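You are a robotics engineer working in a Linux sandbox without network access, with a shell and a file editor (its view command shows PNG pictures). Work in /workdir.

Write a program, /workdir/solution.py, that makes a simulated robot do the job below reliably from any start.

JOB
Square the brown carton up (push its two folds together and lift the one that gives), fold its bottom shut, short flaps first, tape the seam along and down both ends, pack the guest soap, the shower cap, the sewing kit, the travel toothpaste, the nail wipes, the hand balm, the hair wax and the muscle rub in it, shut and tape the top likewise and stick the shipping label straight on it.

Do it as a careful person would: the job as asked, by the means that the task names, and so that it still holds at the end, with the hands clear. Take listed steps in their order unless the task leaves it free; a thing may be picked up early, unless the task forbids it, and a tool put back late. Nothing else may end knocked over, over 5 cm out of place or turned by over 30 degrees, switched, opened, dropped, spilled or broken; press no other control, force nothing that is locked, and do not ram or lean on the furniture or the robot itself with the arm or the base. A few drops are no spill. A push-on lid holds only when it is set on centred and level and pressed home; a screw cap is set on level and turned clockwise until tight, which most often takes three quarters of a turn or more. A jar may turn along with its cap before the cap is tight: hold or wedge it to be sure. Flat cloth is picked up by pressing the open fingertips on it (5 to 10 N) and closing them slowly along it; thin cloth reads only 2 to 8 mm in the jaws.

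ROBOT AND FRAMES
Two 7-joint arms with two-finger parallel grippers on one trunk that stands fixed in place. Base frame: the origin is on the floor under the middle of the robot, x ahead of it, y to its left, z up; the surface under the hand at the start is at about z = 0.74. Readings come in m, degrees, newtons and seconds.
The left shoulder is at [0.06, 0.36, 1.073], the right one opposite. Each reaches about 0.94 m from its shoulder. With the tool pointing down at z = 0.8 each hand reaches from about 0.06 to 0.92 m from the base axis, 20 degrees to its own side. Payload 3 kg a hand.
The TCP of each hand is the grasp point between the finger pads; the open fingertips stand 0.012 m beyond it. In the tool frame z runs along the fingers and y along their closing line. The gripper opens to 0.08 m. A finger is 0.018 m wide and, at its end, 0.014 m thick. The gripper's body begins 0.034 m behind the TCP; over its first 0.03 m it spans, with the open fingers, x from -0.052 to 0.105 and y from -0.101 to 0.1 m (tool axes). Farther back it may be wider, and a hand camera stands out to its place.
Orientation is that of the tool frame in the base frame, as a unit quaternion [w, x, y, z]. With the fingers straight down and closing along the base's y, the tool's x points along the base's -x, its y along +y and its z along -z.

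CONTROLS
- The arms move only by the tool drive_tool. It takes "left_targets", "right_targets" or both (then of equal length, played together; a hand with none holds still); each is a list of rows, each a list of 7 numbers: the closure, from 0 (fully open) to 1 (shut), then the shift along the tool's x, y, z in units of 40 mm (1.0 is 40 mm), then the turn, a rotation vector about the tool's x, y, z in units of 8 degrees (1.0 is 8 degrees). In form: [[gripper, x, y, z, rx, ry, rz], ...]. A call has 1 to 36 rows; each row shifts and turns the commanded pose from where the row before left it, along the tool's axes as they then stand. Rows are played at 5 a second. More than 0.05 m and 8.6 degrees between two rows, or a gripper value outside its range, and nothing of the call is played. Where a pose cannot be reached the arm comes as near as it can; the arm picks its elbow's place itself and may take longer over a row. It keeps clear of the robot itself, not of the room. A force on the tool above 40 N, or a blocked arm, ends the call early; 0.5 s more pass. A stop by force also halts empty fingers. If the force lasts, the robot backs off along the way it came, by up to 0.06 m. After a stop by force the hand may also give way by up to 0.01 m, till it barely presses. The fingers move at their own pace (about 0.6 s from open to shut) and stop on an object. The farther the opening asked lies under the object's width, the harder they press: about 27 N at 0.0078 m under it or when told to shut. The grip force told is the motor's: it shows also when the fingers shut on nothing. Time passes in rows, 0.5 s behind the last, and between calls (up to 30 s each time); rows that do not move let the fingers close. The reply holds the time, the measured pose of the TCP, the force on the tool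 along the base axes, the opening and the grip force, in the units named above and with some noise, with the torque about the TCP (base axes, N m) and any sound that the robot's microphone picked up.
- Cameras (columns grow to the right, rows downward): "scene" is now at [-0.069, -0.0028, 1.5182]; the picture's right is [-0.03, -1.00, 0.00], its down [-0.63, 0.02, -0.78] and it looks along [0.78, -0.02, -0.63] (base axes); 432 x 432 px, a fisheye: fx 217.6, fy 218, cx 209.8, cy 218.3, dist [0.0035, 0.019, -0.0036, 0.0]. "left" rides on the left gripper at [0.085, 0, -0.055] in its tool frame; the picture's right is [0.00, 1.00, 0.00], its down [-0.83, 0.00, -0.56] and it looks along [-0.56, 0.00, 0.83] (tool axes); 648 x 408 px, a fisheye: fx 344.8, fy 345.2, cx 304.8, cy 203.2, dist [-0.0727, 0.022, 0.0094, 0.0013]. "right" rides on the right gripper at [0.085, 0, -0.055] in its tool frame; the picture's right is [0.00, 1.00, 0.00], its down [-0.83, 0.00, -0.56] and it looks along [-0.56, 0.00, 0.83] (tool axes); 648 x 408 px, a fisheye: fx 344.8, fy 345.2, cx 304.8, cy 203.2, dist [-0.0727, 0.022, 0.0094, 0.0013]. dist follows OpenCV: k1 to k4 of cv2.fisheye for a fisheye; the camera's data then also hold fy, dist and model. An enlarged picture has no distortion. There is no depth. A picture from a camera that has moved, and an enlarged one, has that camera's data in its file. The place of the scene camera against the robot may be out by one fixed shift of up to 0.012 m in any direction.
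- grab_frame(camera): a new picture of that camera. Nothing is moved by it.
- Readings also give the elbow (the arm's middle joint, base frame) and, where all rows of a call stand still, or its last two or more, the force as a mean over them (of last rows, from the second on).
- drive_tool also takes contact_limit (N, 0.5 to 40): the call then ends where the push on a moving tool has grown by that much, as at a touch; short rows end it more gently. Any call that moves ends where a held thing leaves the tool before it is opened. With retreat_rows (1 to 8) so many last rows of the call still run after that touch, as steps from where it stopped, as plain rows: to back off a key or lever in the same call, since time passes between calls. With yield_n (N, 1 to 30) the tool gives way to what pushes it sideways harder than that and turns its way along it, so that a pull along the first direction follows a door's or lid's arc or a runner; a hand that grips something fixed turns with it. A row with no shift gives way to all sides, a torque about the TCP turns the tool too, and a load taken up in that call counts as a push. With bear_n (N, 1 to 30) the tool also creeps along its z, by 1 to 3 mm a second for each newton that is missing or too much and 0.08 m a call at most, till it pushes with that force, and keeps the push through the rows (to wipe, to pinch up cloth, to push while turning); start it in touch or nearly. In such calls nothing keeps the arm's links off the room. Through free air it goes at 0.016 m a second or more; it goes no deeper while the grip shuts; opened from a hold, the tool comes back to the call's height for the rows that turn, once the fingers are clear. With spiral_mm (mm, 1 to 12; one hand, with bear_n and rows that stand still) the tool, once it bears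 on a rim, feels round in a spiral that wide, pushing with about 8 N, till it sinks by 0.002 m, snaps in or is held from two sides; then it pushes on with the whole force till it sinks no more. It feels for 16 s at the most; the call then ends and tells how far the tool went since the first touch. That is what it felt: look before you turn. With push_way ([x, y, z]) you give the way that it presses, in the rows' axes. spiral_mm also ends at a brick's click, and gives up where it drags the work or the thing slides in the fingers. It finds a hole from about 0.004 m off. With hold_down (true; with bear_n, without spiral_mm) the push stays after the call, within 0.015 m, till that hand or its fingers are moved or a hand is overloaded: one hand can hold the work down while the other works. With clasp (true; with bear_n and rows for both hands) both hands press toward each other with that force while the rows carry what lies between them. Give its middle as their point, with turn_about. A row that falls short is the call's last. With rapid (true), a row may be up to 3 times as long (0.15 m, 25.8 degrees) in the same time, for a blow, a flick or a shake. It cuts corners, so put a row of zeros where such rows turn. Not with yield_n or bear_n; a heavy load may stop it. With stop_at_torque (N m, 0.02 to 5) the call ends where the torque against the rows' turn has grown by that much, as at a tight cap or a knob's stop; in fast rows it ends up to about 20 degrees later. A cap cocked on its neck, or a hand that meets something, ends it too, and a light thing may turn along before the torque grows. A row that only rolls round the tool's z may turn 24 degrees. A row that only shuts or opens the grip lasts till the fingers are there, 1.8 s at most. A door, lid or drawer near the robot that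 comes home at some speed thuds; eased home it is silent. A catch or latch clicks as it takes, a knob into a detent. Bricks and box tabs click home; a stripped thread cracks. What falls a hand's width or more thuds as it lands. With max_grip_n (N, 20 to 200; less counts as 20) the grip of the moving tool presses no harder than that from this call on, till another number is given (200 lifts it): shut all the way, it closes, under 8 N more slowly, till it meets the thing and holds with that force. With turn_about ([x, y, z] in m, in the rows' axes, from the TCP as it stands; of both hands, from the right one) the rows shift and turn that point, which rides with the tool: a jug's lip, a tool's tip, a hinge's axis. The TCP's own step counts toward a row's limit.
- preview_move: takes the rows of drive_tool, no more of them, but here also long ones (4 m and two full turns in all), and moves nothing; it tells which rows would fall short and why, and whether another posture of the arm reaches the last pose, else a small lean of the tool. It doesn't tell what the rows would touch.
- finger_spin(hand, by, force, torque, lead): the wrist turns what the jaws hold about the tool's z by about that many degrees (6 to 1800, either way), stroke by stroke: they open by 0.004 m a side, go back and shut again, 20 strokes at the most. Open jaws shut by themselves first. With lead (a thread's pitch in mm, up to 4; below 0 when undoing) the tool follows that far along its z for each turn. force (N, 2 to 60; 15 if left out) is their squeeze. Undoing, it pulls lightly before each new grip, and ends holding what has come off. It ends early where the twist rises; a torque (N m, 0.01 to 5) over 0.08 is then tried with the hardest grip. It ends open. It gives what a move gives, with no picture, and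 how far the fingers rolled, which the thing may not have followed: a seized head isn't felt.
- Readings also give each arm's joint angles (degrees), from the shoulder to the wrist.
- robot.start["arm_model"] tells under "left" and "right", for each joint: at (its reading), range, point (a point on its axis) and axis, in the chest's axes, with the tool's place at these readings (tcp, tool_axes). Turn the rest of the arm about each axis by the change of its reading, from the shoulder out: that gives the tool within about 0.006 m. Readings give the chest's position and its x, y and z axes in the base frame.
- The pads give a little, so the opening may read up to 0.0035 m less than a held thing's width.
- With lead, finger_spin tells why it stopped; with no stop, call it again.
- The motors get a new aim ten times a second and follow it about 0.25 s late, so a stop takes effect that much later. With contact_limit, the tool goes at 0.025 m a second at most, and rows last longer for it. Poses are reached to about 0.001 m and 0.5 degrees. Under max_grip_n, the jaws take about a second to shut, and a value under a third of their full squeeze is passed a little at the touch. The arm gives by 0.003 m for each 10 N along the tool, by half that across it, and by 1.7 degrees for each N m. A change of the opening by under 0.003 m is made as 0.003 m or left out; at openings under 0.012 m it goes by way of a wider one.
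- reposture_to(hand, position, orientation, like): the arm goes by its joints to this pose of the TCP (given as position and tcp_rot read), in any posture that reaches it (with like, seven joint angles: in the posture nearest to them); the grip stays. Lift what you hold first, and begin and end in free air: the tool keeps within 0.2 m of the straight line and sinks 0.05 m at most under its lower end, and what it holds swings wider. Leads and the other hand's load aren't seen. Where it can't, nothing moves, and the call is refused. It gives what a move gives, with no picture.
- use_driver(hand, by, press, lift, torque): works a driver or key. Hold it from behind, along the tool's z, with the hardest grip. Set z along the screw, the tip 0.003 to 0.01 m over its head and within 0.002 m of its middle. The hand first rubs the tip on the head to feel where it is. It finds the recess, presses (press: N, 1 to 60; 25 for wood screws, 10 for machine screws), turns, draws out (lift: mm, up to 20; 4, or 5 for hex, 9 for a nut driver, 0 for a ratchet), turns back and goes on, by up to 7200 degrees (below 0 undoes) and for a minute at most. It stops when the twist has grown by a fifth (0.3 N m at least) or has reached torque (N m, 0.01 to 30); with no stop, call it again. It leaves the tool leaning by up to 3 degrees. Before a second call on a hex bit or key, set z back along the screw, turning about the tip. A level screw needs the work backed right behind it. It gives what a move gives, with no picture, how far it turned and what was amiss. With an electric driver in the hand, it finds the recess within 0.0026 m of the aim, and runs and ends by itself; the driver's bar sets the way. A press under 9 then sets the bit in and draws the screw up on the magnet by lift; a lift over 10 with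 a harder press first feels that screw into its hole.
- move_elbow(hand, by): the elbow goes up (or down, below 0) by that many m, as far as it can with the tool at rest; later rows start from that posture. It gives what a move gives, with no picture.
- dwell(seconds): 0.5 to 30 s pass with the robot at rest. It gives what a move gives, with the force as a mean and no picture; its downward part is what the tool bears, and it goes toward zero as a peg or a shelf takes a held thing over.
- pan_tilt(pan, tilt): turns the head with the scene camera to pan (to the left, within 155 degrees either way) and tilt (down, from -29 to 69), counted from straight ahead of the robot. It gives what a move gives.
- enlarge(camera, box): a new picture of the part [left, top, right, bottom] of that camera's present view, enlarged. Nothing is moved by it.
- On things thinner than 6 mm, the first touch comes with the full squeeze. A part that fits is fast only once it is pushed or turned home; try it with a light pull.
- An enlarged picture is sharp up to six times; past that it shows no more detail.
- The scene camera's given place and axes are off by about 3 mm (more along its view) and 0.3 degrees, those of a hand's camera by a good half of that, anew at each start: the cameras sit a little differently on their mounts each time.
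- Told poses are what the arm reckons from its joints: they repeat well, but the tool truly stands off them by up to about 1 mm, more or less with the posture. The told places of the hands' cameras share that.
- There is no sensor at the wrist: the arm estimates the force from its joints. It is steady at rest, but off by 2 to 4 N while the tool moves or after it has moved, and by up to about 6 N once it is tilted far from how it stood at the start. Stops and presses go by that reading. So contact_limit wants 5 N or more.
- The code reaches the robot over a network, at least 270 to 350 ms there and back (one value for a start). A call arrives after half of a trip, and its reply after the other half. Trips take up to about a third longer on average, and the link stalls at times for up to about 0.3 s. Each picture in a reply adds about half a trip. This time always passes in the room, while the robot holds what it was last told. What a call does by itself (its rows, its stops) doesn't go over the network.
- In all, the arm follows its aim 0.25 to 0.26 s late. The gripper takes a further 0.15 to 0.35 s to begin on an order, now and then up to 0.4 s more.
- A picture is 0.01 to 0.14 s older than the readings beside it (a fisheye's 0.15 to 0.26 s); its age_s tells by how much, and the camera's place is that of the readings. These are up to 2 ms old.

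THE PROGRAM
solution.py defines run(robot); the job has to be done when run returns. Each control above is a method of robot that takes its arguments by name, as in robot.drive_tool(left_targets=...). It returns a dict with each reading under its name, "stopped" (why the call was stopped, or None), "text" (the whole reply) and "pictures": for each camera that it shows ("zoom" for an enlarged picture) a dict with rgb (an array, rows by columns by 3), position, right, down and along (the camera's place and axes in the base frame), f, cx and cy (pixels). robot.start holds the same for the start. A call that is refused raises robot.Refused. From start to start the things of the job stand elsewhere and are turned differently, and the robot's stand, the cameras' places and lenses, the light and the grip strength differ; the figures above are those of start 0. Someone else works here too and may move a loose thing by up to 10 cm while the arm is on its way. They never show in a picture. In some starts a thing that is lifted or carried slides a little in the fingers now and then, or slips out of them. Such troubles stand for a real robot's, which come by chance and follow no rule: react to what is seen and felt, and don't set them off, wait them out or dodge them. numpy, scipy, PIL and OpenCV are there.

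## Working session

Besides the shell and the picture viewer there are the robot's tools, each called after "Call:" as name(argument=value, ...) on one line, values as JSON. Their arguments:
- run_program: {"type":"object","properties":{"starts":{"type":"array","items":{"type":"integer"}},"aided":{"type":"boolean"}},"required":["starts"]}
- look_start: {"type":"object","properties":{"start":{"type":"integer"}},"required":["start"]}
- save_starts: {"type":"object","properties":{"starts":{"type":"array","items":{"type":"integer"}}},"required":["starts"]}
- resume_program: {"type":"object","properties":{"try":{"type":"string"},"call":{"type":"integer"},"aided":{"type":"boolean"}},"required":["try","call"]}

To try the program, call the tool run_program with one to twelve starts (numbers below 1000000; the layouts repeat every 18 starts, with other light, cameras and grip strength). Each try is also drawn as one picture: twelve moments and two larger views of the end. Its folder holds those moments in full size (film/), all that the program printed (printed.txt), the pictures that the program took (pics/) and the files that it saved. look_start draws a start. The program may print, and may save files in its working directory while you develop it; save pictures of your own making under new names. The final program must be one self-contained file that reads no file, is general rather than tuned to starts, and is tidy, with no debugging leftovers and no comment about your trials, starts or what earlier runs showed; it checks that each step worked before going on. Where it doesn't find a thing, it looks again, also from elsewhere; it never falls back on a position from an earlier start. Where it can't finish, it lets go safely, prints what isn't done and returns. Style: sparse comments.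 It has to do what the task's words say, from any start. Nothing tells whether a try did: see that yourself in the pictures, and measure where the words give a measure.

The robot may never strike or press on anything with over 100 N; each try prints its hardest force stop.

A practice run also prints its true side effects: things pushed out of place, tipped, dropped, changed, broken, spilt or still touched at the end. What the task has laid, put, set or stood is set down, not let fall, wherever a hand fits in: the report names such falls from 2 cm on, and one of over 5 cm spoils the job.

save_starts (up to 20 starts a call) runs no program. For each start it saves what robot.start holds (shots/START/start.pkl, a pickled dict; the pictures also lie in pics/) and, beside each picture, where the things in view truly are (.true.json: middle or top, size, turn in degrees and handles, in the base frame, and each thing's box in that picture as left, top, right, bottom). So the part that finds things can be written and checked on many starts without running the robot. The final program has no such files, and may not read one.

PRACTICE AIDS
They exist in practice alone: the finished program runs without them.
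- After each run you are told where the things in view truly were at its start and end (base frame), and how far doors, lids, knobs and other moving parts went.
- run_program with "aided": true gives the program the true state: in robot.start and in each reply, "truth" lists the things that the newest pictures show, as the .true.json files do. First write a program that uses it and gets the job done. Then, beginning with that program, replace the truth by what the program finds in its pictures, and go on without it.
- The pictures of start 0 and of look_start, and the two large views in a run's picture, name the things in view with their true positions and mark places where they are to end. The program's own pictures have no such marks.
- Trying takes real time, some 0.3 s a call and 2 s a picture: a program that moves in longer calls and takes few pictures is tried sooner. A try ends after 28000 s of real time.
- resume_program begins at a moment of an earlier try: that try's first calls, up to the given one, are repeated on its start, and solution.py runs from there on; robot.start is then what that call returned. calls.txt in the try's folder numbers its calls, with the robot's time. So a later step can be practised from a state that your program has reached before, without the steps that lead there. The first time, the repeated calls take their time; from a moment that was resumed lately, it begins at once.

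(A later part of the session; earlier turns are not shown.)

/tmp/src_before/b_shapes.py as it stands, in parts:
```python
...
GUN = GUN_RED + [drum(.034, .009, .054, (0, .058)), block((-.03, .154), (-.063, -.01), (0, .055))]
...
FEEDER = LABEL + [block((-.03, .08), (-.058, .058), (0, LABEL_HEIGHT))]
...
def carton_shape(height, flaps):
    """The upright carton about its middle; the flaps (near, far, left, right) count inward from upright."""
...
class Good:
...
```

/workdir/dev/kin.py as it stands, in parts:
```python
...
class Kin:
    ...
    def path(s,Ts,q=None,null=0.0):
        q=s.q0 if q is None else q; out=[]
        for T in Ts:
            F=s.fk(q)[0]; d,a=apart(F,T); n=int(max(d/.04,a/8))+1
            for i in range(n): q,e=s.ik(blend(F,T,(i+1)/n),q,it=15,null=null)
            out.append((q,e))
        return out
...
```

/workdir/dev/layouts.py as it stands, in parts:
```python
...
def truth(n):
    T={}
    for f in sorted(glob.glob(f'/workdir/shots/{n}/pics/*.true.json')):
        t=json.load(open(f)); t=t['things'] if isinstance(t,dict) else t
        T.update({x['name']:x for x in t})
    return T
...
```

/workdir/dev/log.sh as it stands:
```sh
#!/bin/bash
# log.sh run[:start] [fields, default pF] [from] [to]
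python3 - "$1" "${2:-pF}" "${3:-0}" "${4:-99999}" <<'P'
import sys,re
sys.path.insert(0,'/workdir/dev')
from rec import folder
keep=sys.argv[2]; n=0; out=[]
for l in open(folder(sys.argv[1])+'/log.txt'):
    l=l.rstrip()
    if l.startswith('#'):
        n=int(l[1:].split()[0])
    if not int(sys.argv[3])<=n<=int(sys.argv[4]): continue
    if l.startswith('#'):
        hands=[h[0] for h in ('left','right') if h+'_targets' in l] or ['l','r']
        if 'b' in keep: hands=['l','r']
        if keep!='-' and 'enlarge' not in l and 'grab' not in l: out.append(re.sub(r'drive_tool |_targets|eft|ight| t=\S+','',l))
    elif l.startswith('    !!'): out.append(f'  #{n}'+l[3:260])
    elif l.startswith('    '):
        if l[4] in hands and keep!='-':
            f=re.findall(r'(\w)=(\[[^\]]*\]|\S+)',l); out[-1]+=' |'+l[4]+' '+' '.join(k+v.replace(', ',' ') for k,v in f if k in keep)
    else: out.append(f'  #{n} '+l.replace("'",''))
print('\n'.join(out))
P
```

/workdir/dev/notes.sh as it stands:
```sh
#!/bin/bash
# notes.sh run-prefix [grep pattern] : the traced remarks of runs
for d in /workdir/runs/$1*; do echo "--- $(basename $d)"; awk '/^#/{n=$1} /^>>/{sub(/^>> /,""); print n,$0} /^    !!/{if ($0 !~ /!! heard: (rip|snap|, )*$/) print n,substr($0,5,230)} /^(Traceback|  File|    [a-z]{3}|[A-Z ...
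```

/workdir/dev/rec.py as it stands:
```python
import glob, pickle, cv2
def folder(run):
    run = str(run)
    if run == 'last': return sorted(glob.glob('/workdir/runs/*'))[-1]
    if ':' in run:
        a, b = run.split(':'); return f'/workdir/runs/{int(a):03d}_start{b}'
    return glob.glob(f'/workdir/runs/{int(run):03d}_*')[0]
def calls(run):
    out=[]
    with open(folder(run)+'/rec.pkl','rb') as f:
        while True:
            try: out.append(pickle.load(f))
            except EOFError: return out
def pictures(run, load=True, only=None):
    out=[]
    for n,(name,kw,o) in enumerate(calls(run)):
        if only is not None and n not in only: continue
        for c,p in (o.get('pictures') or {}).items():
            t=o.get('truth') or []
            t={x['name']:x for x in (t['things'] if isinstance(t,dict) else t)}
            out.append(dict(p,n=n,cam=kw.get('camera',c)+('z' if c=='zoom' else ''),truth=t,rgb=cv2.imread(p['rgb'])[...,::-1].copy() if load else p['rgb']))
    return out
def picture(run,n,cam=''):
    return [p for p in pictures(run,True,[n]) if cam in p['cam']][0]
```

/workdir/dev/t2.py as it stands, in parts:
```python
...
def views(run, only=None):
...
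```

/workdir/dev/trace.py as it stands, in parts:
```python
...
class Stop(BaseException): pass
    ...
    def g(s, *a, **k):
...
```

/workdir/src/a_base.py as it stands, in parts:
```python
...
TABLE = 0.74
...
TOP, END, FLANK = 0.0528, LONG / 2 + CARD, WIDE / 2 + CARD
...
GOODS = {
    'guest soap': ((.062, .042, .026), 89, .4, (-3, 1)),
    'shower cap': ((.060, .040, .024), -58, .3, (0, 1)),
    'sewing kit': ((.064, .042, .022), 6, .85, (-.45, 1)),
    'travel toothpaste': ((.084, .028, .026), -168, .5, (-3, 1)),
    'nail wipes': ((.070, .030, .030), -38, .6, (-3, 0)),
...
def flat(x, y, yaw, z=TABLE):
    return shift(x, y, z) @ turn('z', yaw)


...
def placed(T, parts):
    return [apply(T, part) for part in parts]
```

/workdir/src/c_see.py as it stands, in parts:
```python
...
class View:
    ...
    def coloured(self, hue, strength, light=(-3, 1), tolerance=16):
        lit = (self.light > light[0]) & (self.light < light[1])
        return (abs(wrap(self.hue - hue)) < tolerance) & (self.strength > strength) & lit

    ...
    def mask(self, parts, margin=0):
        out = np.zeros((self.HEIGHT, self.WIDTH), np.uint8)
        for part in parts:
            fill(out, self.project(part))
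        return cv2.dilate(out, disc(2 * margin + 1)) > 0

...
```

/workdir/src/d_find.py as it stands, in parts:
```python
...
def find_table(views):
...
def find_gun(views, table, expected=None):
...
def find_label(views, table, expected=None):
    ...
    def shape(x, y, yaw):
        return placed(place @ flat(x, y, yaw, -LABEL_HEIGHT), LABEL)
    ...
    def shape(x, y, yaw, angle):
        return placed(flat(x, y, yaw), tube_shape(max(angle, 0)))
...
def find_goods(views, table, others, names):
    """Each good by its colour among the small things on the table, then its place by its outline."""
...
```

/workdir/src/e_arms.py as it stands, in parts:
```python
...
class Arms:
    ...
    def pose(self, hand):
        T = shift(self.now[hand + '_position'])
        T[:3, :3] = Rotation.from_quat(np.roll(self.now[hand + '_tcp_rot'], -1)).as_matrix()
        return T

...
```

```bash
cd /workdir; dev/notes.sh 062 "TROUBLE in|!!|goods|gun |CRASH|END" | grep -v "^TROUBLE\|^END" | cut -c1-230
```

```text
--- 062_start36
#6 goods soap(-0.5 -2.0 1.3)  cap(-3.0 -1.0 1.0)  kit(-2.3 -1.5 0.8) aste(-1.0 -3.2 0.8) ipes(-3.0 -2.0 0.3) balm(-2.8 -3.0 0.0)  wax(-2.0 -2.5 0.0)  rub(-1.0 1.2 -0.0)
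#6 survey gun (-0.4 2.0 -0.5) label (-1.8 2.5 -0.4) flat (-1.6 -0.6 0.0) 0 spot [0.645 0.   ]
#40 !! stopped in row 5 (left hand): the held thing left the tool; the commanded pose is now the measured one
#40 TROUBLE in make_room stopped in row 5 (left hand): the held thing left the tool; the commanded pose is now the measured one
#48 goods soap(-1.0 -3.0 0.5)  cap(-2.8 -1.2 2.9)  kit(-3.5 -3.0 0.0) aste(-1.0 -3.5 0.0) ipes(-2.5 -2.0 2.2) balm(-1.2 -2.7 0.0)  wax(-1.5 -2.8 -0.0)  rub(-0.8 0.0 -0.0)
#78 !! stopped in row 15 (left hand): the held thing left the tool; the commanded pose is now the measured one
#78 TROUBLE in make_room stopped in row 15 (left hand): the held thing left the tool; the commanded pose is now the measured one
#88 goods soap(-1.7 -3.0 0.0)  cap(-2.5 -0.5 1.0)  kit(-3.5 -3.0 2.1) aste(-0.8 -3.0 0.0) ipes(-2.7 -2.0 0.2) balm(-1.2 -2.8 -0.0)  wax(-1.5 -2.5 -0.0)  rub(0.5 -1.5 -0.0)
#184 gun none
#366 gun none
#382 !! right hand out of reach, approached as far as the arm can: row 2 (row 2: the arm is stretched; short by 0.008 m and 0.0 degrees)
#382 TROUBLE in tape a pose is out of reach
#383 !! heard: snap, thud
#391 goods 
#398 !! stopped in row 12 (left hand): the force on the tool passed its limit at 40 N (the readings are from after the stop); the commanded pose is now the measured one
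#398 TROUBLE in shut_top stopped in row 12 (left hand): the force on the tool passed its limit at 40 N (the readings are from after the stop); the commanded pose is now the measured one
#406 goods 
#413 !! stopped in row 13 (left hand): the force on the tool passed its limit at 49 N (the readings are from after the stop); the commanded pose is now the measured one
#413 TROUBLE in shut_top stopped in row 13 (left hand): the force on the tool passed its limit at 49 N (the readings are from after the stop); the commanded pose is now the measured one
#421 goods 
#428 !! stopped in row 13 (left hand): the force on the tool passed its limit at 54 N (the readings are from after the stop); the commanded pose is now the measured one
#428 TROUBLE in shut_top stopped in row 13 (left hand): the force on the tool passed its limit at 54 N (the readings are from after the stop); the commanded pose is now the measured one
#430 END t= 987.8
--- 062_start37
#6 goods soap(-1.8 0.0 1.8)  cap(-2.5 0.0 1.5)  kit(2.0 2.0 -1.9) aste(-1.0 1.3 2.5) ipes(-0.2 2.0 1.3) balm(-2.0 -0.5 -0.0)  wax(-1.0 0.5 -0.0)  rub(-1.5 0.5 0.0)
#6 survey gun (1.5 1.6 -0.1) label (1.0 2.0 -0.5) flat (-1.1 -0.0 0.5) 0 spot [0.645 0.   ]
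#154 gun none
#301 TROUBLE in pack the goods cannot be reached
#309 goods aste(24.5 -69.2 -16.5)
#312 TROUBLE in pack the goods cannot be reached
#320 goods aste(25.2 -68.2 -24.0)
#323 TROUBLE in pack the goods cannot be reached
#331 goods aste(24.0 -66.5 -15.2)
#335 TROUBLE in pack the goods cannot be reached
#343 goods aste(25.0 -69.0 -18.8)
#346 TROUBLE in pack the goods cannot be reached
#354 goods aste(21.2 -65.5 -9.6)
#357 TROUBLE in pack the goods cannot be reached
#365 goods aste(22.0 -69.0 -12.0)
#368 TROUBLE in pack the goods cannot be reached
#376 goods aste(24.5 -67.7 -14.8)
#379 TROUBLE in pack the goods cannot be reached
#381 END t= 798.2
--- 062_start38
#6 goods soap(2.0 2.0 -0.5)  cap(2.8 0.5 0.0)  kit(3.5 -1.5 -0.8) aste(2.2 1.5 1.3) ipes(4.5 1.5 0.0) balm(2.0 2.3 0.0)  wax(4.2 1.2 0.0)  rub(4.0 0.5 0.0)
#6 survey gun (4.0 -1.6 -0.9) label (1.2 -3.2 0.3) flat (0.0 0.2 0.4) 2 spot [0.645 0.   ]
#111 gun none
#247 !! heard: thud | stopped in row 9 (left hand): the held thing left the tool; the commanded pose is now the measured one
#247 TROUBLE in put_in stopped in row 9 (left hand): the held thing left the tool; the commanded pose is now the measured one
#257 goods 
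#263 goods 
#269 goods  rub(3.2 -1.8 0.0)
#273 TROUBLE in pack the goods cannot be reached
#281 goods 
#287 goods 
#293 goods  rub(3.5 -0.8 -0.0)
#296 TROUBLE in pack the goods cannot be reached
#304 goods 
#310 goods 
#316 goods  rub(3.5 -1.8 -0.0)
#319 TROUBLE in pack the goods cannot be reached
#327 goods 
#333 goods 
#339 goods  rub(3.5 -1.8 -0.0)
#342 TROUBLE in pack the goods cannot be reached
#350 goods  rub(3.5 -2.0 -0.0)
#353 TROUBLE in pack the goods cannot be reached
#361 goods  rub(3.0 -1.8 -0.0)
#365 TROUBLE in pack the goods cannot be reached
#373 goods 
#379 goods 
#385 goods  rub(3.2 -2.0 0.0)
#389 TROUBLE in pack the goods cannot be reached
#391 END t= 778.1
--- 062_start52
#6 goods soap(0.2 -2.2 -0.4)  cap(1.2 -2.0 -1.0)  kit(0.2 -0.2 0.3) aste(2.2 -2.5 0.0) ipes(-0.7 -2.0 1.7) balm(0.8 -2.0 0.0)  wax(-0.5 -1.0 -0.0)  rub(1.5 -0.2 -0.0)
#6 survey gun (1.4 -2.5 -1.0) label (-1.5 -2.5 -1.0) flat (-0.8 -2.8 -0.3) 0 spot [0.645 0.   ]
#119 gun none
#268 TROUBLE in pack the goods cannot be reached
#276 goods aste(17.0 -70.7 -1.8)
#279 TROUBLE in pack the goods cannot be reached
#287 goods aste(16.0 -72.5 -1.0)
#290 TROUBLE in pack the goods cannot be reached
#298 goods aste(16.0 -70.5 -4.0)
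#301 TROUBLE in pack the goods cannot be reached
#309 goods aste(17.0 -70.0 -2.5)
#312 TROUBLE in pack the goods cannot be reached
#320 goods aste(16.0 -70.5 -2.5)
#323 TROUBLE in pack the goods cannot be reached
#331 goods aste(14.7 -68.2 -3.6)
#335 TROUBLE in pack the goods cannot be reached
#343 goods aste(17.0 -71.2 -3.2)
#347 TROUBLE in pack the goods cannot be reached
#349 END t= 738.6
```

```bash
cd /workdir; dev/log.sh 062:36 pFw 366 386 | cut -c1-200; dev/log.sh 062:38 pw 245 249 | cut -c1-200;  dev/log.sh 062:36 pw 38 40 | cut -c1-100;  dev/log.sh 062:36 pw 76 78 | cut -c1-100; ls runs/062_start38/p | tr '\n' ' ' | cut -c600-1200; python3 dev/show.py 062:38 2 640 253 256 268 269
```

```text
#366 r=8 |r p[0.6556 -0.4368 0.9664] F[1.7 -0.6 -5.3] w0.0271
  #366 >> gun none
#367 r=20 |r p[0.8121 -0.0014 1.0811] F[1.0 -0.4 -2.2] w0.0271
#368 r=6 |r p[0.8116 -0.0025 0.9756] F[1.8 -2.2 -1.5] w0.0271
#369 r=8 |r p[0.789 -0.0027 0.9757] F[6.2 -1.2 -1.8] w0.0268
  #369 !! heard: rip
#370 r=7 |r p[0.7892 -0.0031 1.0167] F[5.6 -0.4 -4.7] w0.0267
  #370 !! heard: snap, rip
#371 r=4 |r p[0.812 -0.0028 1.0154] F[1.5 -0.7 -3.1] w0.0267
#372 r=3 |r p[0.8124 -0.0023 0.9753] F[0.8 -0.3 -1.8] w0.0267
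  #372 !! heard: snap
#373 r=8 |r p[0.7893 -0.0029 0.9753] F[6.2 -0.3 -1.1] w0.0268
  #373 !! heard: rip
#374 r=2 |r p[0.7878 -0.0027 0.9754] F[7.8 -0.4 -1.9] w0.0267
#375 r=7 |r p[0.7876 -0.0029 1.0162] F[7.2 -0.4 -3.3] w0.0266
  #375 !! heard: snap, rip, rip
#376 r=5 |r p[0.8094 -0.0026 1.016] F[2.2 0.0 -0.5] w0.0266
#377 r=3 |r p[0.8103 -0.0027 0.9756] F[1.9 -0.4 -0.2] w0.0266
  #377 !! heard: snap
#378 r=7 |r p[0.7882 -0.0036 0.9759] F[7.9 1.2 -2.9] w0.0267
  #378 !! heard: rip
#379 r=2 |r p[0.7871 -0.0034 0.9766] F[9.1 1.3 -3.1] w0.0266
#380 r=7 |r p[0.787 -0.004 1.0174] F[7.6 -0.9 -3.4] w0.0266
  #380 !! heard: snap, rip, rip
#381 r=5 |r p[0.809 -0.0025 1.0157] F[0.7 -1.0 -2.9] w0.0266
#382 r=2 |r p[0.8406 -0.0026 1.0376] F[1.2 -1.1 -3.6] w0.0267
  #382 !! right hand out of reach, approached as far as the arm can: row 2 (row 2: the arm is stretched; short by 0.008 m and 0.0 degrees)
  #382 >> TROUBLE in tape a pose is out of reach
  #382 >> == let_go t=888.6
#383 r=4 |r p[0.8411 -0.0029 1.0381] F[2.1 -0.3 1.5] w0.042
  #383 !! heard: snap, thud
#384 l=2 r=2 |l p[0.5479 -0.0053 0.864] F[2.1 2.2 4.8] w0.0589 |r p[0.8408 -0.0322 1.0469] F[3.4 0.4 0.8] w0.0417
#385 l=5 r=5 |l p[0.5475 -0.0045 0.992] F[1.4 -0.2 -1.9] w0.0583 |r p[0.841 -0.0323 1.0476] F[3.2 -0.5 0.4] w0.0417
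  #385 >> == look_again t=893.6
#386 l=15 r=15 |l p[0.6602 0.3308 1.1029] F[0.9 -1.2 -0.2] w0.08 |r p[0.6603 -0.1798 1.1095] F[1.4 1.0 0.9] w0.0796
#245 l=1 contact_limit=12 |l p[0.806 0.175 0.7727] w0.0641
  #245 >> at muscle rub left lean 0 (-5.5 -3.8 -0.0)
#246 l=4 |l p[0.8059 0.1751 0.7726] w0.039
#247 l=14 |l p[0.7201 0.1137 0.9598] w0.0151
  #247 !! heard: thud | stopped in row 9 (left hand): the held thing left the tool; the commanded pose is now the measured one
  #247 >> TROUBLE in put_in stopped in row 9 (left hand): the held thing left the tool; the commanded pose is now the measured one
  #247 >> == let_go t=584.3
#248 l=9 |l p[0.8058 0.1753 0.7914] w0.0
#249 l=4 |l p[0.8066 0.1753 0.7728] w0.0
#38 l=1 contact_limit=12 |l p[0.7411 0.0897 0.7643] w0.0646
  #38 >> at guest soap left lean 0 (-1.4 0.4 0.0)
#39 l=4 |l p[0.7412 0.0896 0.7643] w0.0415
#40 l=14 |l p[0.7519 0.1273 0.8803] w0.0
  #40 !! stopped in row 5 (left hand): the held thing left the tool; the commanded pose is now the m
  #40 >> TROUBLE in make_room stopped in row 5 (left hand): the held thing left the tool; the comman
  #40 >> == let_go t=78.7
#76 l=1 contact_limit=12 |l p[0.8911 0.2058 0.7685] w0.08
  #76 >> at nail wipes left lean 20 (-1.6 -1.5 0.7)
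#77 l=4 |l p[0.891 0.2059 0.7684] w0.0679
#78 l=15 |l p[0.8127 0.1753 0.7888] w0.0524
  #78 !! stopped in row 15 (left hand): the held thing left the tool; the commanded pose is now the 
  #78 >> TROUBLE in make_room stopped in row 15 (left hand): the held thing left the tool; the comma
  #78 >> == let_go t=167.3
.png 263_right.png 265_left.png 266_right.png 268_left.png 269_right.png 272_left.png 273_right.png 277_left.png 278_right.png 280_left.png 281_right.png 283_left.png 284_right.png 286_left.png 287_right.png 289_left.png 290_right.png 292_left.png 293_right.png 295_left.png 296_right.png 300_left.png 301_right.png 303_left.png 304_right.png 306_left.png 307_right.png 309_left.png 310_right.png 312_left.png 313_right.png 315_left.png 316_right.png 318_left.png 319_right.png 323_left.png 324_right.png 326_left.png 327_right.png 329_left.png 330_right.png 332_left.png 333_right.png 335_left.png 33
4
```

View /tmp/a.png

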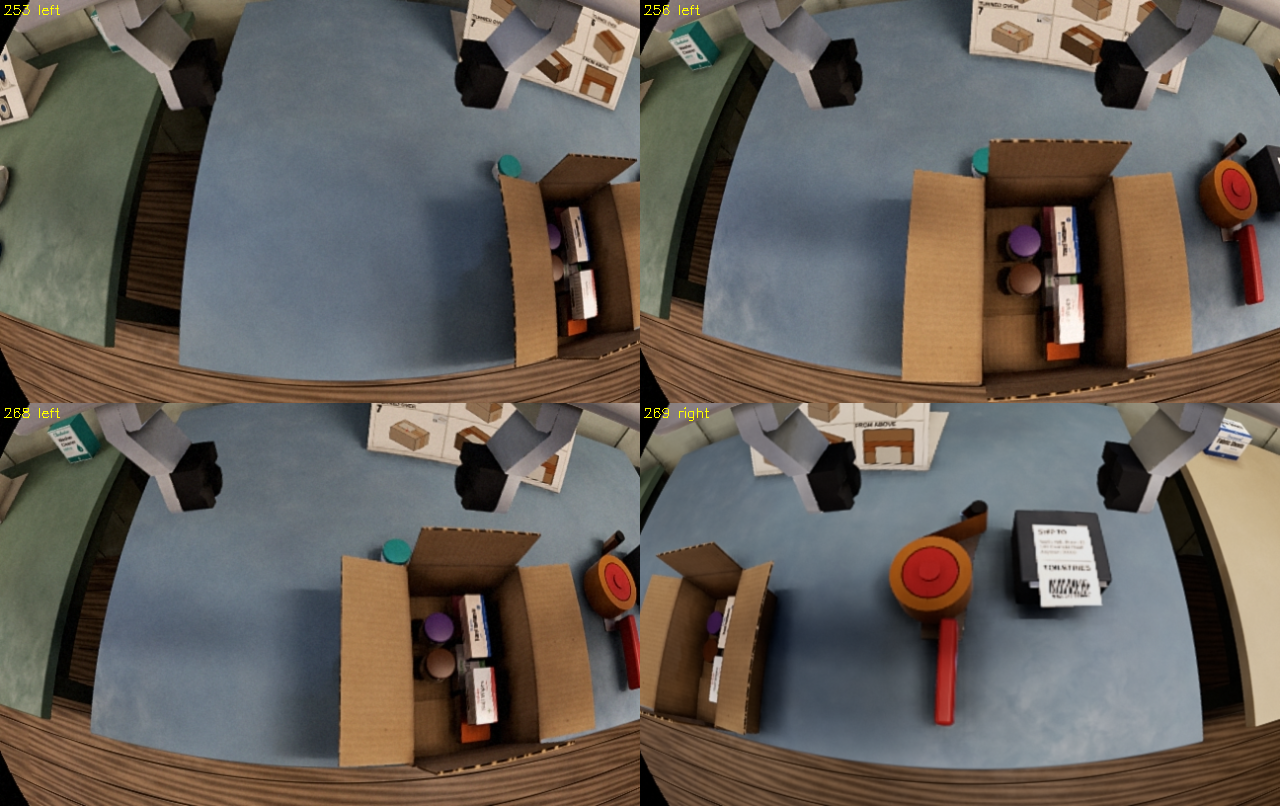

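```bash
cd /workdir; cat > /tmp/k6.py <<'P'
import sys; sys.path.insert(0,'/workdir/dev')
from t2 import *
for run,ns,c in (('062:37',(305,306,308,309),(.642,.002,-1)),('062:52',(272,273,275,276),(.643,-.002,-2))):
    V0=views(run,(2,3,5,6)); table=find_table(V0); gun=find_gun(V0,table); label=find_label(V0,table)
    others=placed(gun,GUN)+placed(label,FEEDER)+placed(flat(*c,TABLE+TOP),carton_shape(TOP,(0,0,-73,-73)))
    V=views(run,ns); G=find_goods(V,table,others,GOODS)
    print([(g.name[-4:],g.pose[:2,3].round(3).tolist(),round(float(g.amount),3),round(float(g.fit),2)) for g in G])
    for v in V:
        m=v.coloured(-168,.5,(-3,1),8)&v.mask(G[0].shape(),6)&~v.mask(others,4) if G else None
        if G and m.sum()>5: print(' false',v.n,m.sum(),np.percentile(v.light[m],(5,50,95)).round(2),np.percentile(v.strength[m],(5,50,95)).round(2))
    t=V0[0].truth['travel toothpaste']; g=Good('t',GOODS['travel toothpaste'][0],False,flat(*t['centre'][:2],t['yaw']))
    for v in V0:
        m=v.coloured(-168,.5,(-3,1),8)&v.mask(g.shape(),3)
        if m.sum()>5: print(' true',v.n,m.sum(),np.percentile(v.light[m],(5,50,95)).round(2),np.percentile(v.strength[m],(5,50,95)).round(2))
P
python3 /tmp/k6.py; dev/log.sh 062:36 pF 184 208 | cut -c1-120; dev/log.sh 062:36 bpF 392 398 | cut -c1-150
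```

```text
[('aste', [0.714, -0.094], 0.083, 0.09), (' wax', [0.763, -0.462], 0.041, 0.37)]
 false 309 182 [-0.97 -0.68 -0.55] [0.5  0.54 0.63]
 true 2 296 [-1.31 -0.54  0.13] [0.52 0.74 1.35]
 true 3 138 [-0.31 -0.1   0.1 ] [0.52 0.68 0.94]
 true 5 172 [-1.35 -0.06  0.22] [0.51 0.65 1.2 ]
 true 6 79 [-0.81  0.01  0.17] [0.5  0.53 0.63]
[('aste', [0.707, -0.101], 0.116, 0.1)]
 false 276 233 [-1.35 -1.01 -0.71] [0.5  0.55 0.62]
 true 2 196 [-1.2  -0.1   0.17] [0.51 0.69 1.25]
 true 5 118 [-1.08 -0.28  0.13] [0.51 0.63 1.11]
#184 r=9 |r p[0.6558 -0.4376 1.0134] F[1.4 0.9 -4.5]
  #184 >> gun none
#185 r=20 |r p[0.8122 0.0004 1.1547] F[2.4 -2.6 -3.1]
#186 r=6 |r p[0.8125 -0.0006 1.0479] F[2.3 -0.7 -2.9]
#187 r=7 |r p[0.7905 -0.0009 1.0491] F[7.4 0.1 -2.9]
#188 r=2 |r p[0.7914 -0.0008 1.0486] F[5.9 -0.4 -1.9]
#189 r=7 |r p[0.792 -0.0008 1.0897] F[5.1 -0.1 -2.5]
  #189 !! heard: rip
#190 r=7 |r p[0.7787 -0.0008 1.1192] F[2.6 -0.5 -2.1]
#191 r=4 |r p[0.7728 -0.0022 1.1178] F[6.4 -0.3 8.2]
  #191 !! heard: snap, rip
#192 r=2 |r p[0.7724 -0.002 1.1179] F[5.9 0.6 5.8]
#193 r=4 |r p[0.7494 -0.0012 1.1178] F[4.5 -0.2 5.6]
  #193 !! heard: rip
#194 l=13 |l p[0.6414 0.0624 0.944] F[-1.1 -0.5 -1.5]
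#195 l=3 |l p[0.6414 0.0623 0.9337] F[-2.1 -0.1 9.2]
#196 r=27 |r p[0.5443 -0.0012 1.1198] F[2.8 0.0 4.7]
  #196 !! heard: rip, rip, rip, rip, rip
#197 r=16 |r p[0.3826 -0.0018 1.0495] F[4.0 -1.9 -1.5]
#198 r=3 |r p[0.3733 -0.0016 1.0434] F[3.2 -0.6 -1.0]
#199 r=4 |r p[0.3735 -0.0016 1.0379] F[-7.5 -0.2 8.6]
#200 r=2 |r p[0.3766 -0.0013 1.0379] F[-10.5 -0.4 9.8]
#201 r=2 |r p[0.3795 -0.0017 1.0379] F[-10.5 -1.9 9.4]
#202 r=2 |r p[0.3827 -0.0014 1.0385] F[-9.3 -1.3 7.8]
#203 r=2 |r p[0.3852 -0.0017 1.039] F[-9.8 -2.4 8.5]
#204 r=2 |r p[0.3866 -0.0019 1.0387] F[-10.9 -2.8 9.6]
#205 r=2 |r p[0.3884 -0.0015 1.0382] F[-9.3 -3.1 8.7]
#206 r=10 |r p[0.3929 -0.0016 0.9864] F[-2.5 0.1 -0.6]
  #206 !! heard: rip, rip
#207 r=15 |r p[0.4241 -0.0021 1.0402] F[0.6 -0.7 -2.8]
#208 r=5 |r p[0.4392 -0.0018 1.0477] F[0.2 -1.5 -3.9]
#392 l=8 r=8 |l p[0.515 0.2203 1.0463] F[0.1 -0.7 -0.2] |r p[0.5147 -0.2199 1.0498] F[1.9 -1.0 0.7]
#393 reposture_to hand=r position=[0.51491, -0.21997, 1.04994] like=[17.8, -15, 0, 134.0, 0, 57.0, 20.7] orientation=[-0.00029999979100021505, 0.00029
  #395 >> explains [0.54 0.64] True
  #395 >> carton [ 0.6435 -0.0075] -88.5 (4.0 -7.0 89.5) z=0.792 [ 47.  55. -88. -75.] true {f: 35, b: 34, l: 88}
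  #395 >> == shut_top t=907.0
#396 l=27 r=27 |l p[0.6882 -0.0055 0.9454] F[0.8 0.8 -1.1] |r p[0.4763 -0.1029 0.9147] F[0.7 0.0 1.2]
#397 r=5 |l p[0.6883 -0.0056 0.9457] F[0.8 0.7 -1.0] |r p[0.4763 -0.0719 0.8348] F[1.2 -1.3 3.0]
#398 l=16 |l p[0.6915 -0.0062 0.8676] F[-1.6 2.3 2.5] |r p[0.4762 -0.072 0.8349] F[0.6 -0.2 1.3]
  #398 !! stopped in row 12 (left hand): the force on the tool passed its limit at 40 N (the readings are from after the stop); the commanded pose is 
  #398 >> TROUBLE in shut_top stopped in row 12 (left hand): the force on the tool passed its limit at 40 N (the readings are from after the stop); th
  #398 >> == let_go t=919.6
```

```bash
cd /workdir; ls runs/062_start36/film runs/062_start37/film; python3 - <<'P'
import cv2,glob,numpy as np
fs=sorted(glob.glob('/workdir/runs/062_start36/film/*'))
for f in fs[-3:]: print(f,cv2.imread(f).shape)
P
ls runs/062_start36/p | tr '\n' ' ' | cut -c500-1500
```

```text
runs/062_start36/film:
00_0s.png
01_36s.png
02_73s.png
03_117s.png
04_171s.png
05_241s.png
06_301s.png
07_423s.png
08_586s.png
09_731s.png
10_855s.png
11_988s.png

runs/062_start37/film:
00_0s.png
01_36s.png
02_60s.png
03_95s.png
04_147s.png
05_189s.png
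06_267s.png
07_335s.png
08_461s.png
09_637s.png
10_709s.png
11_798s.png
/workdir/runs/062_start36/film/09_731s.png (400, 640, 3)
/workdir/runs/062_start36/film/10_855s.png (400, 640, 3)
/workdir/runs/062_start36/film/11_988s.png (400, 640, 3)
_left.png 165_right.png 172_left.png 173_right.png 179_right.png 219_left.png 220_right.png 235_left.png 236_right.png 243_left.png 244_right.png 247_left.png 257_left.png 267_left.png 277_left.png 287_left.png 297_left.png 307_left.png 318_right.png 328_left.png 329_right.png 331_left.png 332_right.png 334_left.png 335_right.png 344_left.png 345_right.png 361_right.png 387_left.png 388_right.png 390_left.png 391_right.png 394_left.png 395_right.png 402_left.png 403_right.png 405_left.png 406_right.png 409_left.png 410_right.png 417_left.png 418_right.png 420_left.png 421_right.png 424_left.png 425_right.png 
```

```bash
cd /workdir; ls; wc -l src/*; cat src/a_base.py src/b_shapes.py src/c_see.py
```

```text
__pycache__
dev
pics
runs
shots
solution.py
src
start0
  128 src/a_base.py
   47 src/b_shapes.py
  175 src/c_see.py
  131 src/d_find.py
  117 src/e_arms.py
   94 src/f_plan.py
  116 src/g_poses.py
  635 src/h_job.py
   26 src/z_run.py
 1469 total
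"""Squares a flat carton up, tapes its bottom, packs it, tapes its top and labels it."""
from dataclasses import dataclass

import cv2
import numpy as np
from scipy.spatial.transform import Rotation

SIDE = {'left': 1, 'right': -1}
TABLE = 0.74
TIP, HALF_FINGER = 0.012, 0.009

LONG, WIDE, CARD, FLAP = 0.22, 0.15, 0.0035, 0.075
LONG_CREASE, SHORT_CREASE = 0.051, 0.047  # above the carton's middle
TOP, END, FLANK = 0.0528, LONG / 2 + CARD, WIDE / 2 + CARD
TALL = LONG_CREASE + FLAP
LABEL_HEIGHT, LABEL_LONG, LABEL_WIDE = 0.075, 0.114, 0.076

# name: size, hue, least strength of colour, range of lightness
GOODS = {
    'guest soap': ((.062, .042, .026), 89, .4, (-3, 1)),
    'shower cap': ((.060, .040, .024), -58, .3, (0, 1)),
    'sewing kit': ((.064, .042, .022), 6, .85, (-.45, 1)),
    'travel toothpaste': ((.084, .028, .026), -168, .5, (-3, 1)),
    'nail wipes': ((.070, .030, .030), -38, .6, (-3, 0)),
    'hand balm': ((.040, .040, .036), -107, .4, (-3, 1)),
    'hair wax': ((.040, .040, .036), -7, .45, (-3, -.25)),
    'muscle rub': ((.040, .040, .036), 143, .45, (-3, 1)),
}
# name: where in the carton its middle goes, and how far behind that the fingers hold it
BERTHS = {
    'guest soap': (0, -.023, -.008), 'shower cap': (.07, -.023, .017), 'sewing kit': (-.07, -.023, .017),
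    'travel toothpaste': (.047, -.027, 0), 'nail wipes': (-.047, -.027, 0),
    'hand balm': (.052, .023, 0), 'hair wax': (.005, .023, 0), 'muscle rub': (-.052, .023, 0),
}
CARD_HUE, GUN_HUE = 5, -35


class Trouble(Exception):
    pass


# ---------------------------------------------------------------- geometry

def shift(x, y=None, z=None):
    T = np.eye(4)
    T[:3, 3] = x if y is None else (x, y, z)
    return T


def turn(axis, degrees):
    T = np.eye(4)
    i, j = {'x': (1, 2), 'y': (2, 0), 'z': (0, 1)}[axis]
    T[i, i] = T[j, j] = cos(degrees)
    T[j, i], T[i, j] = sin(degrees), -sin(degrees)
    return T


def sin(degrees):
    return np.sin(np.radians(degrees))


def cos(degrees):
    return np.cos(np.radians(degrees))


def wrap(degrees, period=360):
    return (degrees + period / 2) % period - period / 2


def flat(x, y, yaw, z=TABLE):
    return shift(x, y, z) @ turn('z', yaw)


def yaw_of(T):
    return np.degrees(np.arctan2(T[1, 0], T[0, 0]))


def apply(T, points):
    return np.asarray(points, float) @ T[:3, :3].T + T[:3, 3]


def inverse(T):
    return np.linalg.inv(T)


def rotvec(T):
    return Rotation.from_matrix(T[:3, :3]).as_rotvec()


def apart(A, B):
    D = inverse(A) @ B
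    return np.linalg.norm(D[:3, 3]), np.degrees(np.linalg.norm(rotvec(D)))


def blend(A, B, share):
    T = shift(A[:3, 3] + (B[:3, 3] - A[:3, 3]) * share)
    T[:3, :3] = A[:3, :3] @ Rotation.from_rotvec(rotvec(inverse(A) @ B) * share).as_matrix()
    return T


def raised(T, by):
    return shift(0, 0, by) @ T


def tool(point, heading=0., lean=0., roll=0.):
    """Fingers down, then leant so that they point along `heading`. Unless rolled, the camera is behind them."""
    return shift(point) @ turn('z', heading) @ turn('y', 180 - lean) @ turn('z', roll)


def fingertip(point, heading=0., lean=0., edge=0):
    """The tool with its tip at a point: the tip's middle, or its edge toward (1) or away from (-1) the heading."""
    return tool(point, heading, lean) @ shift(edge * HALF_FINGER, 0, -TIP)


def both(path):
    return {hand: path(side) for hand, side in SIDE.items()}


def block(xs, ys, zs):
    return np.array([[x, y, z] for x in xs for y in ys for z in zs], float)


def drum(x, y, radius, zs):
    return np.array([[x + radius * cos(a), y + radius * sin(a), z] for a in range(0, 360, 20) for z in zs])


def placed(T, parts):
    return [apply(T, part) for part in parts]


# ---------------------------------------------------------------- shapes, each a list of convex parts

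GUN_RED = [block((-.153, -.023), (-.027, -.008), (.016, .044)), drum(.034, .009, .037, [.053])]
GUN = GUN_RED + [drum(.034, .009, .054, (0, .058)), block((-.03, .154), (-.063, -.01), (0, .055))]
LABEL = [block((-LABEL_LONG / 2, LABEL_LONG / 2), (-LABEL_WIDE / 2, LABEL_WIDE / 2), [LABEL_HEIGHT])]
FEEDER = LABEL + [block((-.03, .08), (-.058, .058), (0, LABEL_HEIGHT))]


def tube_shape(angle):
    """The carton on its side, from flat (0) to square (90), about the middle of the wall that it lies on."""
    low = [(y, z) for y in (LONG / 2 + .001, -LONG / 2 - .001) for z in (.001, .009)]
    high = [(y - WIDE * cos(angle), z + WIDE * sin(angle)) for y, z in low]
    return [np.array([[x, y, z] for x in (-TALL, TALL) for y, z in low + high])]


def carton_shape(height, flaps):
    """The upright carton about its middle; the flaps (near, far, left, right) count inward from upright."""
    parts = [block((-END, END), (-FLANK, FLANK), (-height, LONG_CREASE))]
    for heading, angle in zip((180, 0, 90, -90), flaps):
        out, half, crease = (LONG / 2, WIDE / 2, SHORT_CREASE) if heading % 180 == 0 else (WIDE / 2, LONG / 2, LONG_CREASE)
        hinge = turn('z', heading) @ shift(out + CARD / 2, 0, crease) @ turn('y', -angle)
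        parts.append(apply(hinge, block((-CARD / 2, CARD / 2), (-half, half), (0, FLAP))))
    return parts


def hand_points(opening):
    across = np.linspace(-.101, .101, 15)
    fingers = [[x, side * (opening / 2 + y), z] for side in (-1, 1) for x in (-.009, 0, .009)
               for y, z in ((0, TIP), (.007, TIP), (.014, TIP), (.014, -.004), (.02, -.018), (.025, -.03))]
    return np.vstack([fingers, block((-.02, 0, .02), across, [-.034]), block((-.03, .03), across, (-.06, -.1)),
                      block([-.052], (-.016, 0, .016), (-.04, -.06, -.082)),
                      block((.073, .09, .107), (-.014, 0, .014), (-.045, -.08)), drum(0, 0, .046, (-.11, -.15, -.2))])


@dataclass(eq=False)
class Good:
    name: str
    size: tuple
    round: bool
    pose: np.ndarray

    def shape(self, pose=None):
        a, b, height = self.size
        part = drum(0, 0, a / 2, (0, height)) if self.round else block((-a / 2, a / 2), (-b / 2, b / 2), (0, height))
        return [apply(self.pose if pose is None else pose, part)]


# ---------------------------------------------------------------- pictures

def fill(image, corners, value=1):
    cv2.fillConvexPoly(image, cv2.convexHull(np.int32(corners * 8)), value, shift=3)


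def disc(width):
    return cv2.getStructuringElement(cv2.MORPH_ELLIPSE, (width, width))


class View:
    """A hand camera's picture, freed of its distortion, its colours measured against the bare table's."""
    FOCAL, WIDTH, HEIGHT = 320., 900, 520

    def __init__(self, picture, pose, opening):
        self.position = np.array(picture['position'])
        self.axes = np.array([picture['right'], picture['down'], picture['along']])
        x, y = np.meshgrid((np.arange(self.WIDTH) - self.WIDTH / 2) / self.FOCAL,
                           (np.arange(self.HEIGHT) - self.HEIGHT / 2) / self.FOCAL)
        radius = np.hypot(x, y) + 1e-9
        angle = np.arctan(radius)
        scale = angle * np.polyval([*picture['dist'][::-1], 1], angle ** 2) / radius
        u = np.float32(picture['cx'] + picture['f'] * x * scale)
        v = np.float32(picture['cy'] + picture['fy'] * y * scale)
        rows, columns = picture['rgb'].shape[:2]
        own = [np.array([[x, side * (opening / 2 + y), z] for x in (-.01, .01) for y, z in
                         ((-.002, .013), (.015, .013), (-.002, -.01), (.029, -.034), (.006, -.034))])
               for side in (-1, 1)] + [block((0, .022), (-.1, .1), [-.034])]
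        self.seen = (u > 0) & (v > 0) & (u < columns - 1) & (v < rows - 1) & ~self.mask(placed(pose, own))
        self.weight = np.float32(self.seen * np.cos(angle) ** 3)
        self.measure_colours(cv2.remap(picture['rgb'], u, v, cv2.INTER_LINEAR))

    def measure_colours(self, rgb):
        g = np.log(cv2.GaussianBlur(np.float32(rgb), (0, 0), .7) + 12)
        tones = np.dstack([g[..., 0] - g[..., 2], 1.5 * g[..., 1] - .75 * (g[..., 0] + g[..., 2]), g.mean(2)])
        blue = self.seen & (tones[..., 0] < -.08) & (abs(tones[..., 1]) < .18) & (tones[..., 2] > 3.9)
        table = np.median(tones[blue], 0) if blue.any() else np.float32([-.2, 0, 4.8])

        def smooth(layer):
            small = cv2.resize(layer, None, fx=1 / 6, fy=1 / 6, interpolation=cv2.INTER_AREA)
            return cv2.resize(cv2.GaussianBlur(small, (0, 0), 4), (self.WIDTH, self.HEIGHT))

        def near(off, tolerance):
            return self.seen & (np.hypot(off[..., 0], off[..., 1]) < tolerance) & (abs(off[..., 2] + .2) < .6)

        def against(bare):
            bare = cv2.erode(np.float32(bare), disc(5))
            return tones - (smooth(tones * bare[..., None]) + .002 * table) / (smooth(bare)[..., None] + .002)

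        edges = np.linalg.norm(cv2.morphologyEx(cv2.GaussianBlur(tones, (0, 0), 1.2), cv2.MORPH_GRADIENT, disc(3)), axis=2)
        even = near(tones - table, .3) & (edges < .015 + 2 * np.median(edges[self.seen]))
        _, patches = cv2.connectedComponents(cv2.erode(np.uint8(even), disc(3)))
        areas = np.bincount(patches[blue & (patches > 0)], minlength=patches.max() + 1)
        warm, green, self.light = against(near(against(areas[patches] > .15 * areas.max()), .08)).transpose(2, 0, 1)
        odd = np.hypot(warm, green) + np.interp(self.light, (-2, -.8, -.7, 0, 1), (1, -.1, -.1, 0, .3))
        self.thing = cv2.morphologyEx(np.float32(np.clip(odd / .06 - 2, -1, 1)), cv2.MORPH_CLOSE, disc(3))
        self.hue = np.degrees(np.arctan2(green, warm - .22))
        self.strength = np.hypot(green, warm - .22)

    def coloured(self, hue, strength, light=(-3, 1), tolerance=16):
        lit = (self.light > light[0]) & (self.light < light[1])
        return (abs(wrap(self.hue - hue)) < tolerance) & (self.strength > strength) & lit

    def white(self):
        pale = np.uint8((self.thing > 0) & (self.strength < .3) & (self.light > -.05))
        return cv2.morphologyEx(pale, cv2.MORPH_CLOSE, disc(15)) > 0

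    def project(self, points):
        d = (points - self.position) @ self.axes.T
        return d[..., :2] / np.maximum(d[..., 2:], .01) * self.FOCAL + (self.WIDTH / 2, self.HEIGHT / 2)

    def mask(self, parts, margin=0):
        out = np.zeros((self.HEIGHT, self.WIDTH), np.uint8)
        for part in parts:
            fill(out, self.project(part))
        return cv2.dilate(out, disc(2 * margin + 1)) > 0

    def sample(self, layer, points):
        uv = np.float32(self.project(points))
        return cv2.remap(np.float32(layer * self.seen), uv[..., 0], uv[..., 1], cv2.INTER_LINEAR)


class Evidence:
    """For each pixel of some views, from -1 to 1, whether it shows the thing that is looked for."""

    def __init__(self, views, layer):
        self.views = views
        self.layers = [np.float32(layer(view) * view.weight) for view in views]

    def covered(self, parts):
        total = 0.
        for view, layer in zip(self.views, self.layers):
            outlines = [view.project(part) for part in parts]
            corners = np.vstack(outlines)
            low, high = (np.int32(np.clip(c, 0, (view.WIDTH, view.HEIGHT))) for c in (corners.min(0), corners.max(0) + 2))
            if (high > low).all():
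                mask = np.zeros((high - low)[::-1], np.uint8)
                for outline in outlines:
                    fill(mask, outline - low)
                total += cv2.mean(layer[low[1]:high[1], low[0]:high[0]], mask)[0] * cv2.countNonZero(mask)
        return total

    def agreement(self, parts):
        masks = [view.mask(parts) for view in self.views]
        area = sum(view.weight[mask].sum() for view, mask in zip(self.views, masks))
        return sum(layer[mask].sum() for layer, mask in zip(self.layers, masks)) / (area + 20)

    def explains(self, parts):
        share = self.covered(parts) / (sum(layer[layer > 0].sum() for layer in self.layers) + 20)
        self.debug = self.agreement(parts), share
        return self.agreement(parts) > .45 and share > .5

    def fit(self, shape, starts, steps, halvings=5):
        """The numbers, from the best of the starts on, for which the shape covers the most evidence."""
        best = np.array(max(starts, key=lambda p: self.covered(shape(*p))), float)
        score = self.covered(shape(*best))
        for level in range(halvings + 1):
            for _ in range(15):
                before = best
                for step in np.diag(steps) / 2 ** level:
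                    for trial in (best + step, best - step):
                        if (value := self.covered(shape(*trial))) > score:
                            best, score = trial, value
                            break
                if best is before:
                    break
                while (value := self.covered(shape(*(trial := 2 * best - before)))) > score:
                    before, best, score = best, trial, value
        return best

    def locate(self, parts, x, y, yaws, step=.008):
        """Where a rigid thing stands on the table, and how well the pictures bear that out."""
        pose = flat(*self.fit(lambda *p: placed(flat(*p), parts), [(x, y, yaw) for yaw in yaws], (step, step, 6)))
        return pose, self.agreement(placed(pose, parts))


class Plan:
    """A grid over the table, seen from above."""
    CELL, CORNER, SIZE = .0025, np.array([.35, -.9]), (320, 640)
    POINTS = np.dstack([*(np.indices(SIZE) * CELL + CORNER[:, None, None]), np.full(SIZE, TABLE)])

    @classmethod
    def of(cls, views, layer, height=0.):
        return np.array([view.sample(layer(view), cls.POINTS + (0, 0, height)) for view in views])

    @classmethod
    def peak(cls, grid, width):
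        smooth = cv2.GaussianBlur(np.float32(grid), (0, 0), width / cls.CELL / 3)
        return (*cls.POINTS[np.unravel_index(smooth.argmax(), cls.SIZE)][:2], smooth.max())

    @classmethod
    def around(cls, x, y, radius):
        return np.linalg.norm(cls.POINTS[..., :2] - (x, y), axis=2) < radius

    @classmethod
    def heights(cls, parts):
        grid = np.zeros(cls.SIZE, np.float32)
        for part in sorted(parts, key=lambda p: p[:, 2].max()):
            fill(grid, (part[:, 1::-1] - cls.CORNER[::-1]) / cls.CELL, float(part[:, 2].max() - TABLE))
        return grid

    @classmethod
    def at(cls, grid, points):
        index = np.clip(np.rint((points[..., :2] - cls.CORNER) / cls.CELL), 0, np.array(cls.SIZE) - 1).astype(int)
        return grid[index[..., 0], index[..., 1]]

    @classmethod
    def depth(cls, region):
        return cv2.distanceTransform(np.uint8(region), cv2.DIST_L2, 5) * cls.CELL

    @classmethod
    def grown(cls, grid, by):
        return cv2.dilate(np.float32(grid), disc(2 * round(by / cls.CELL) + 1))
```

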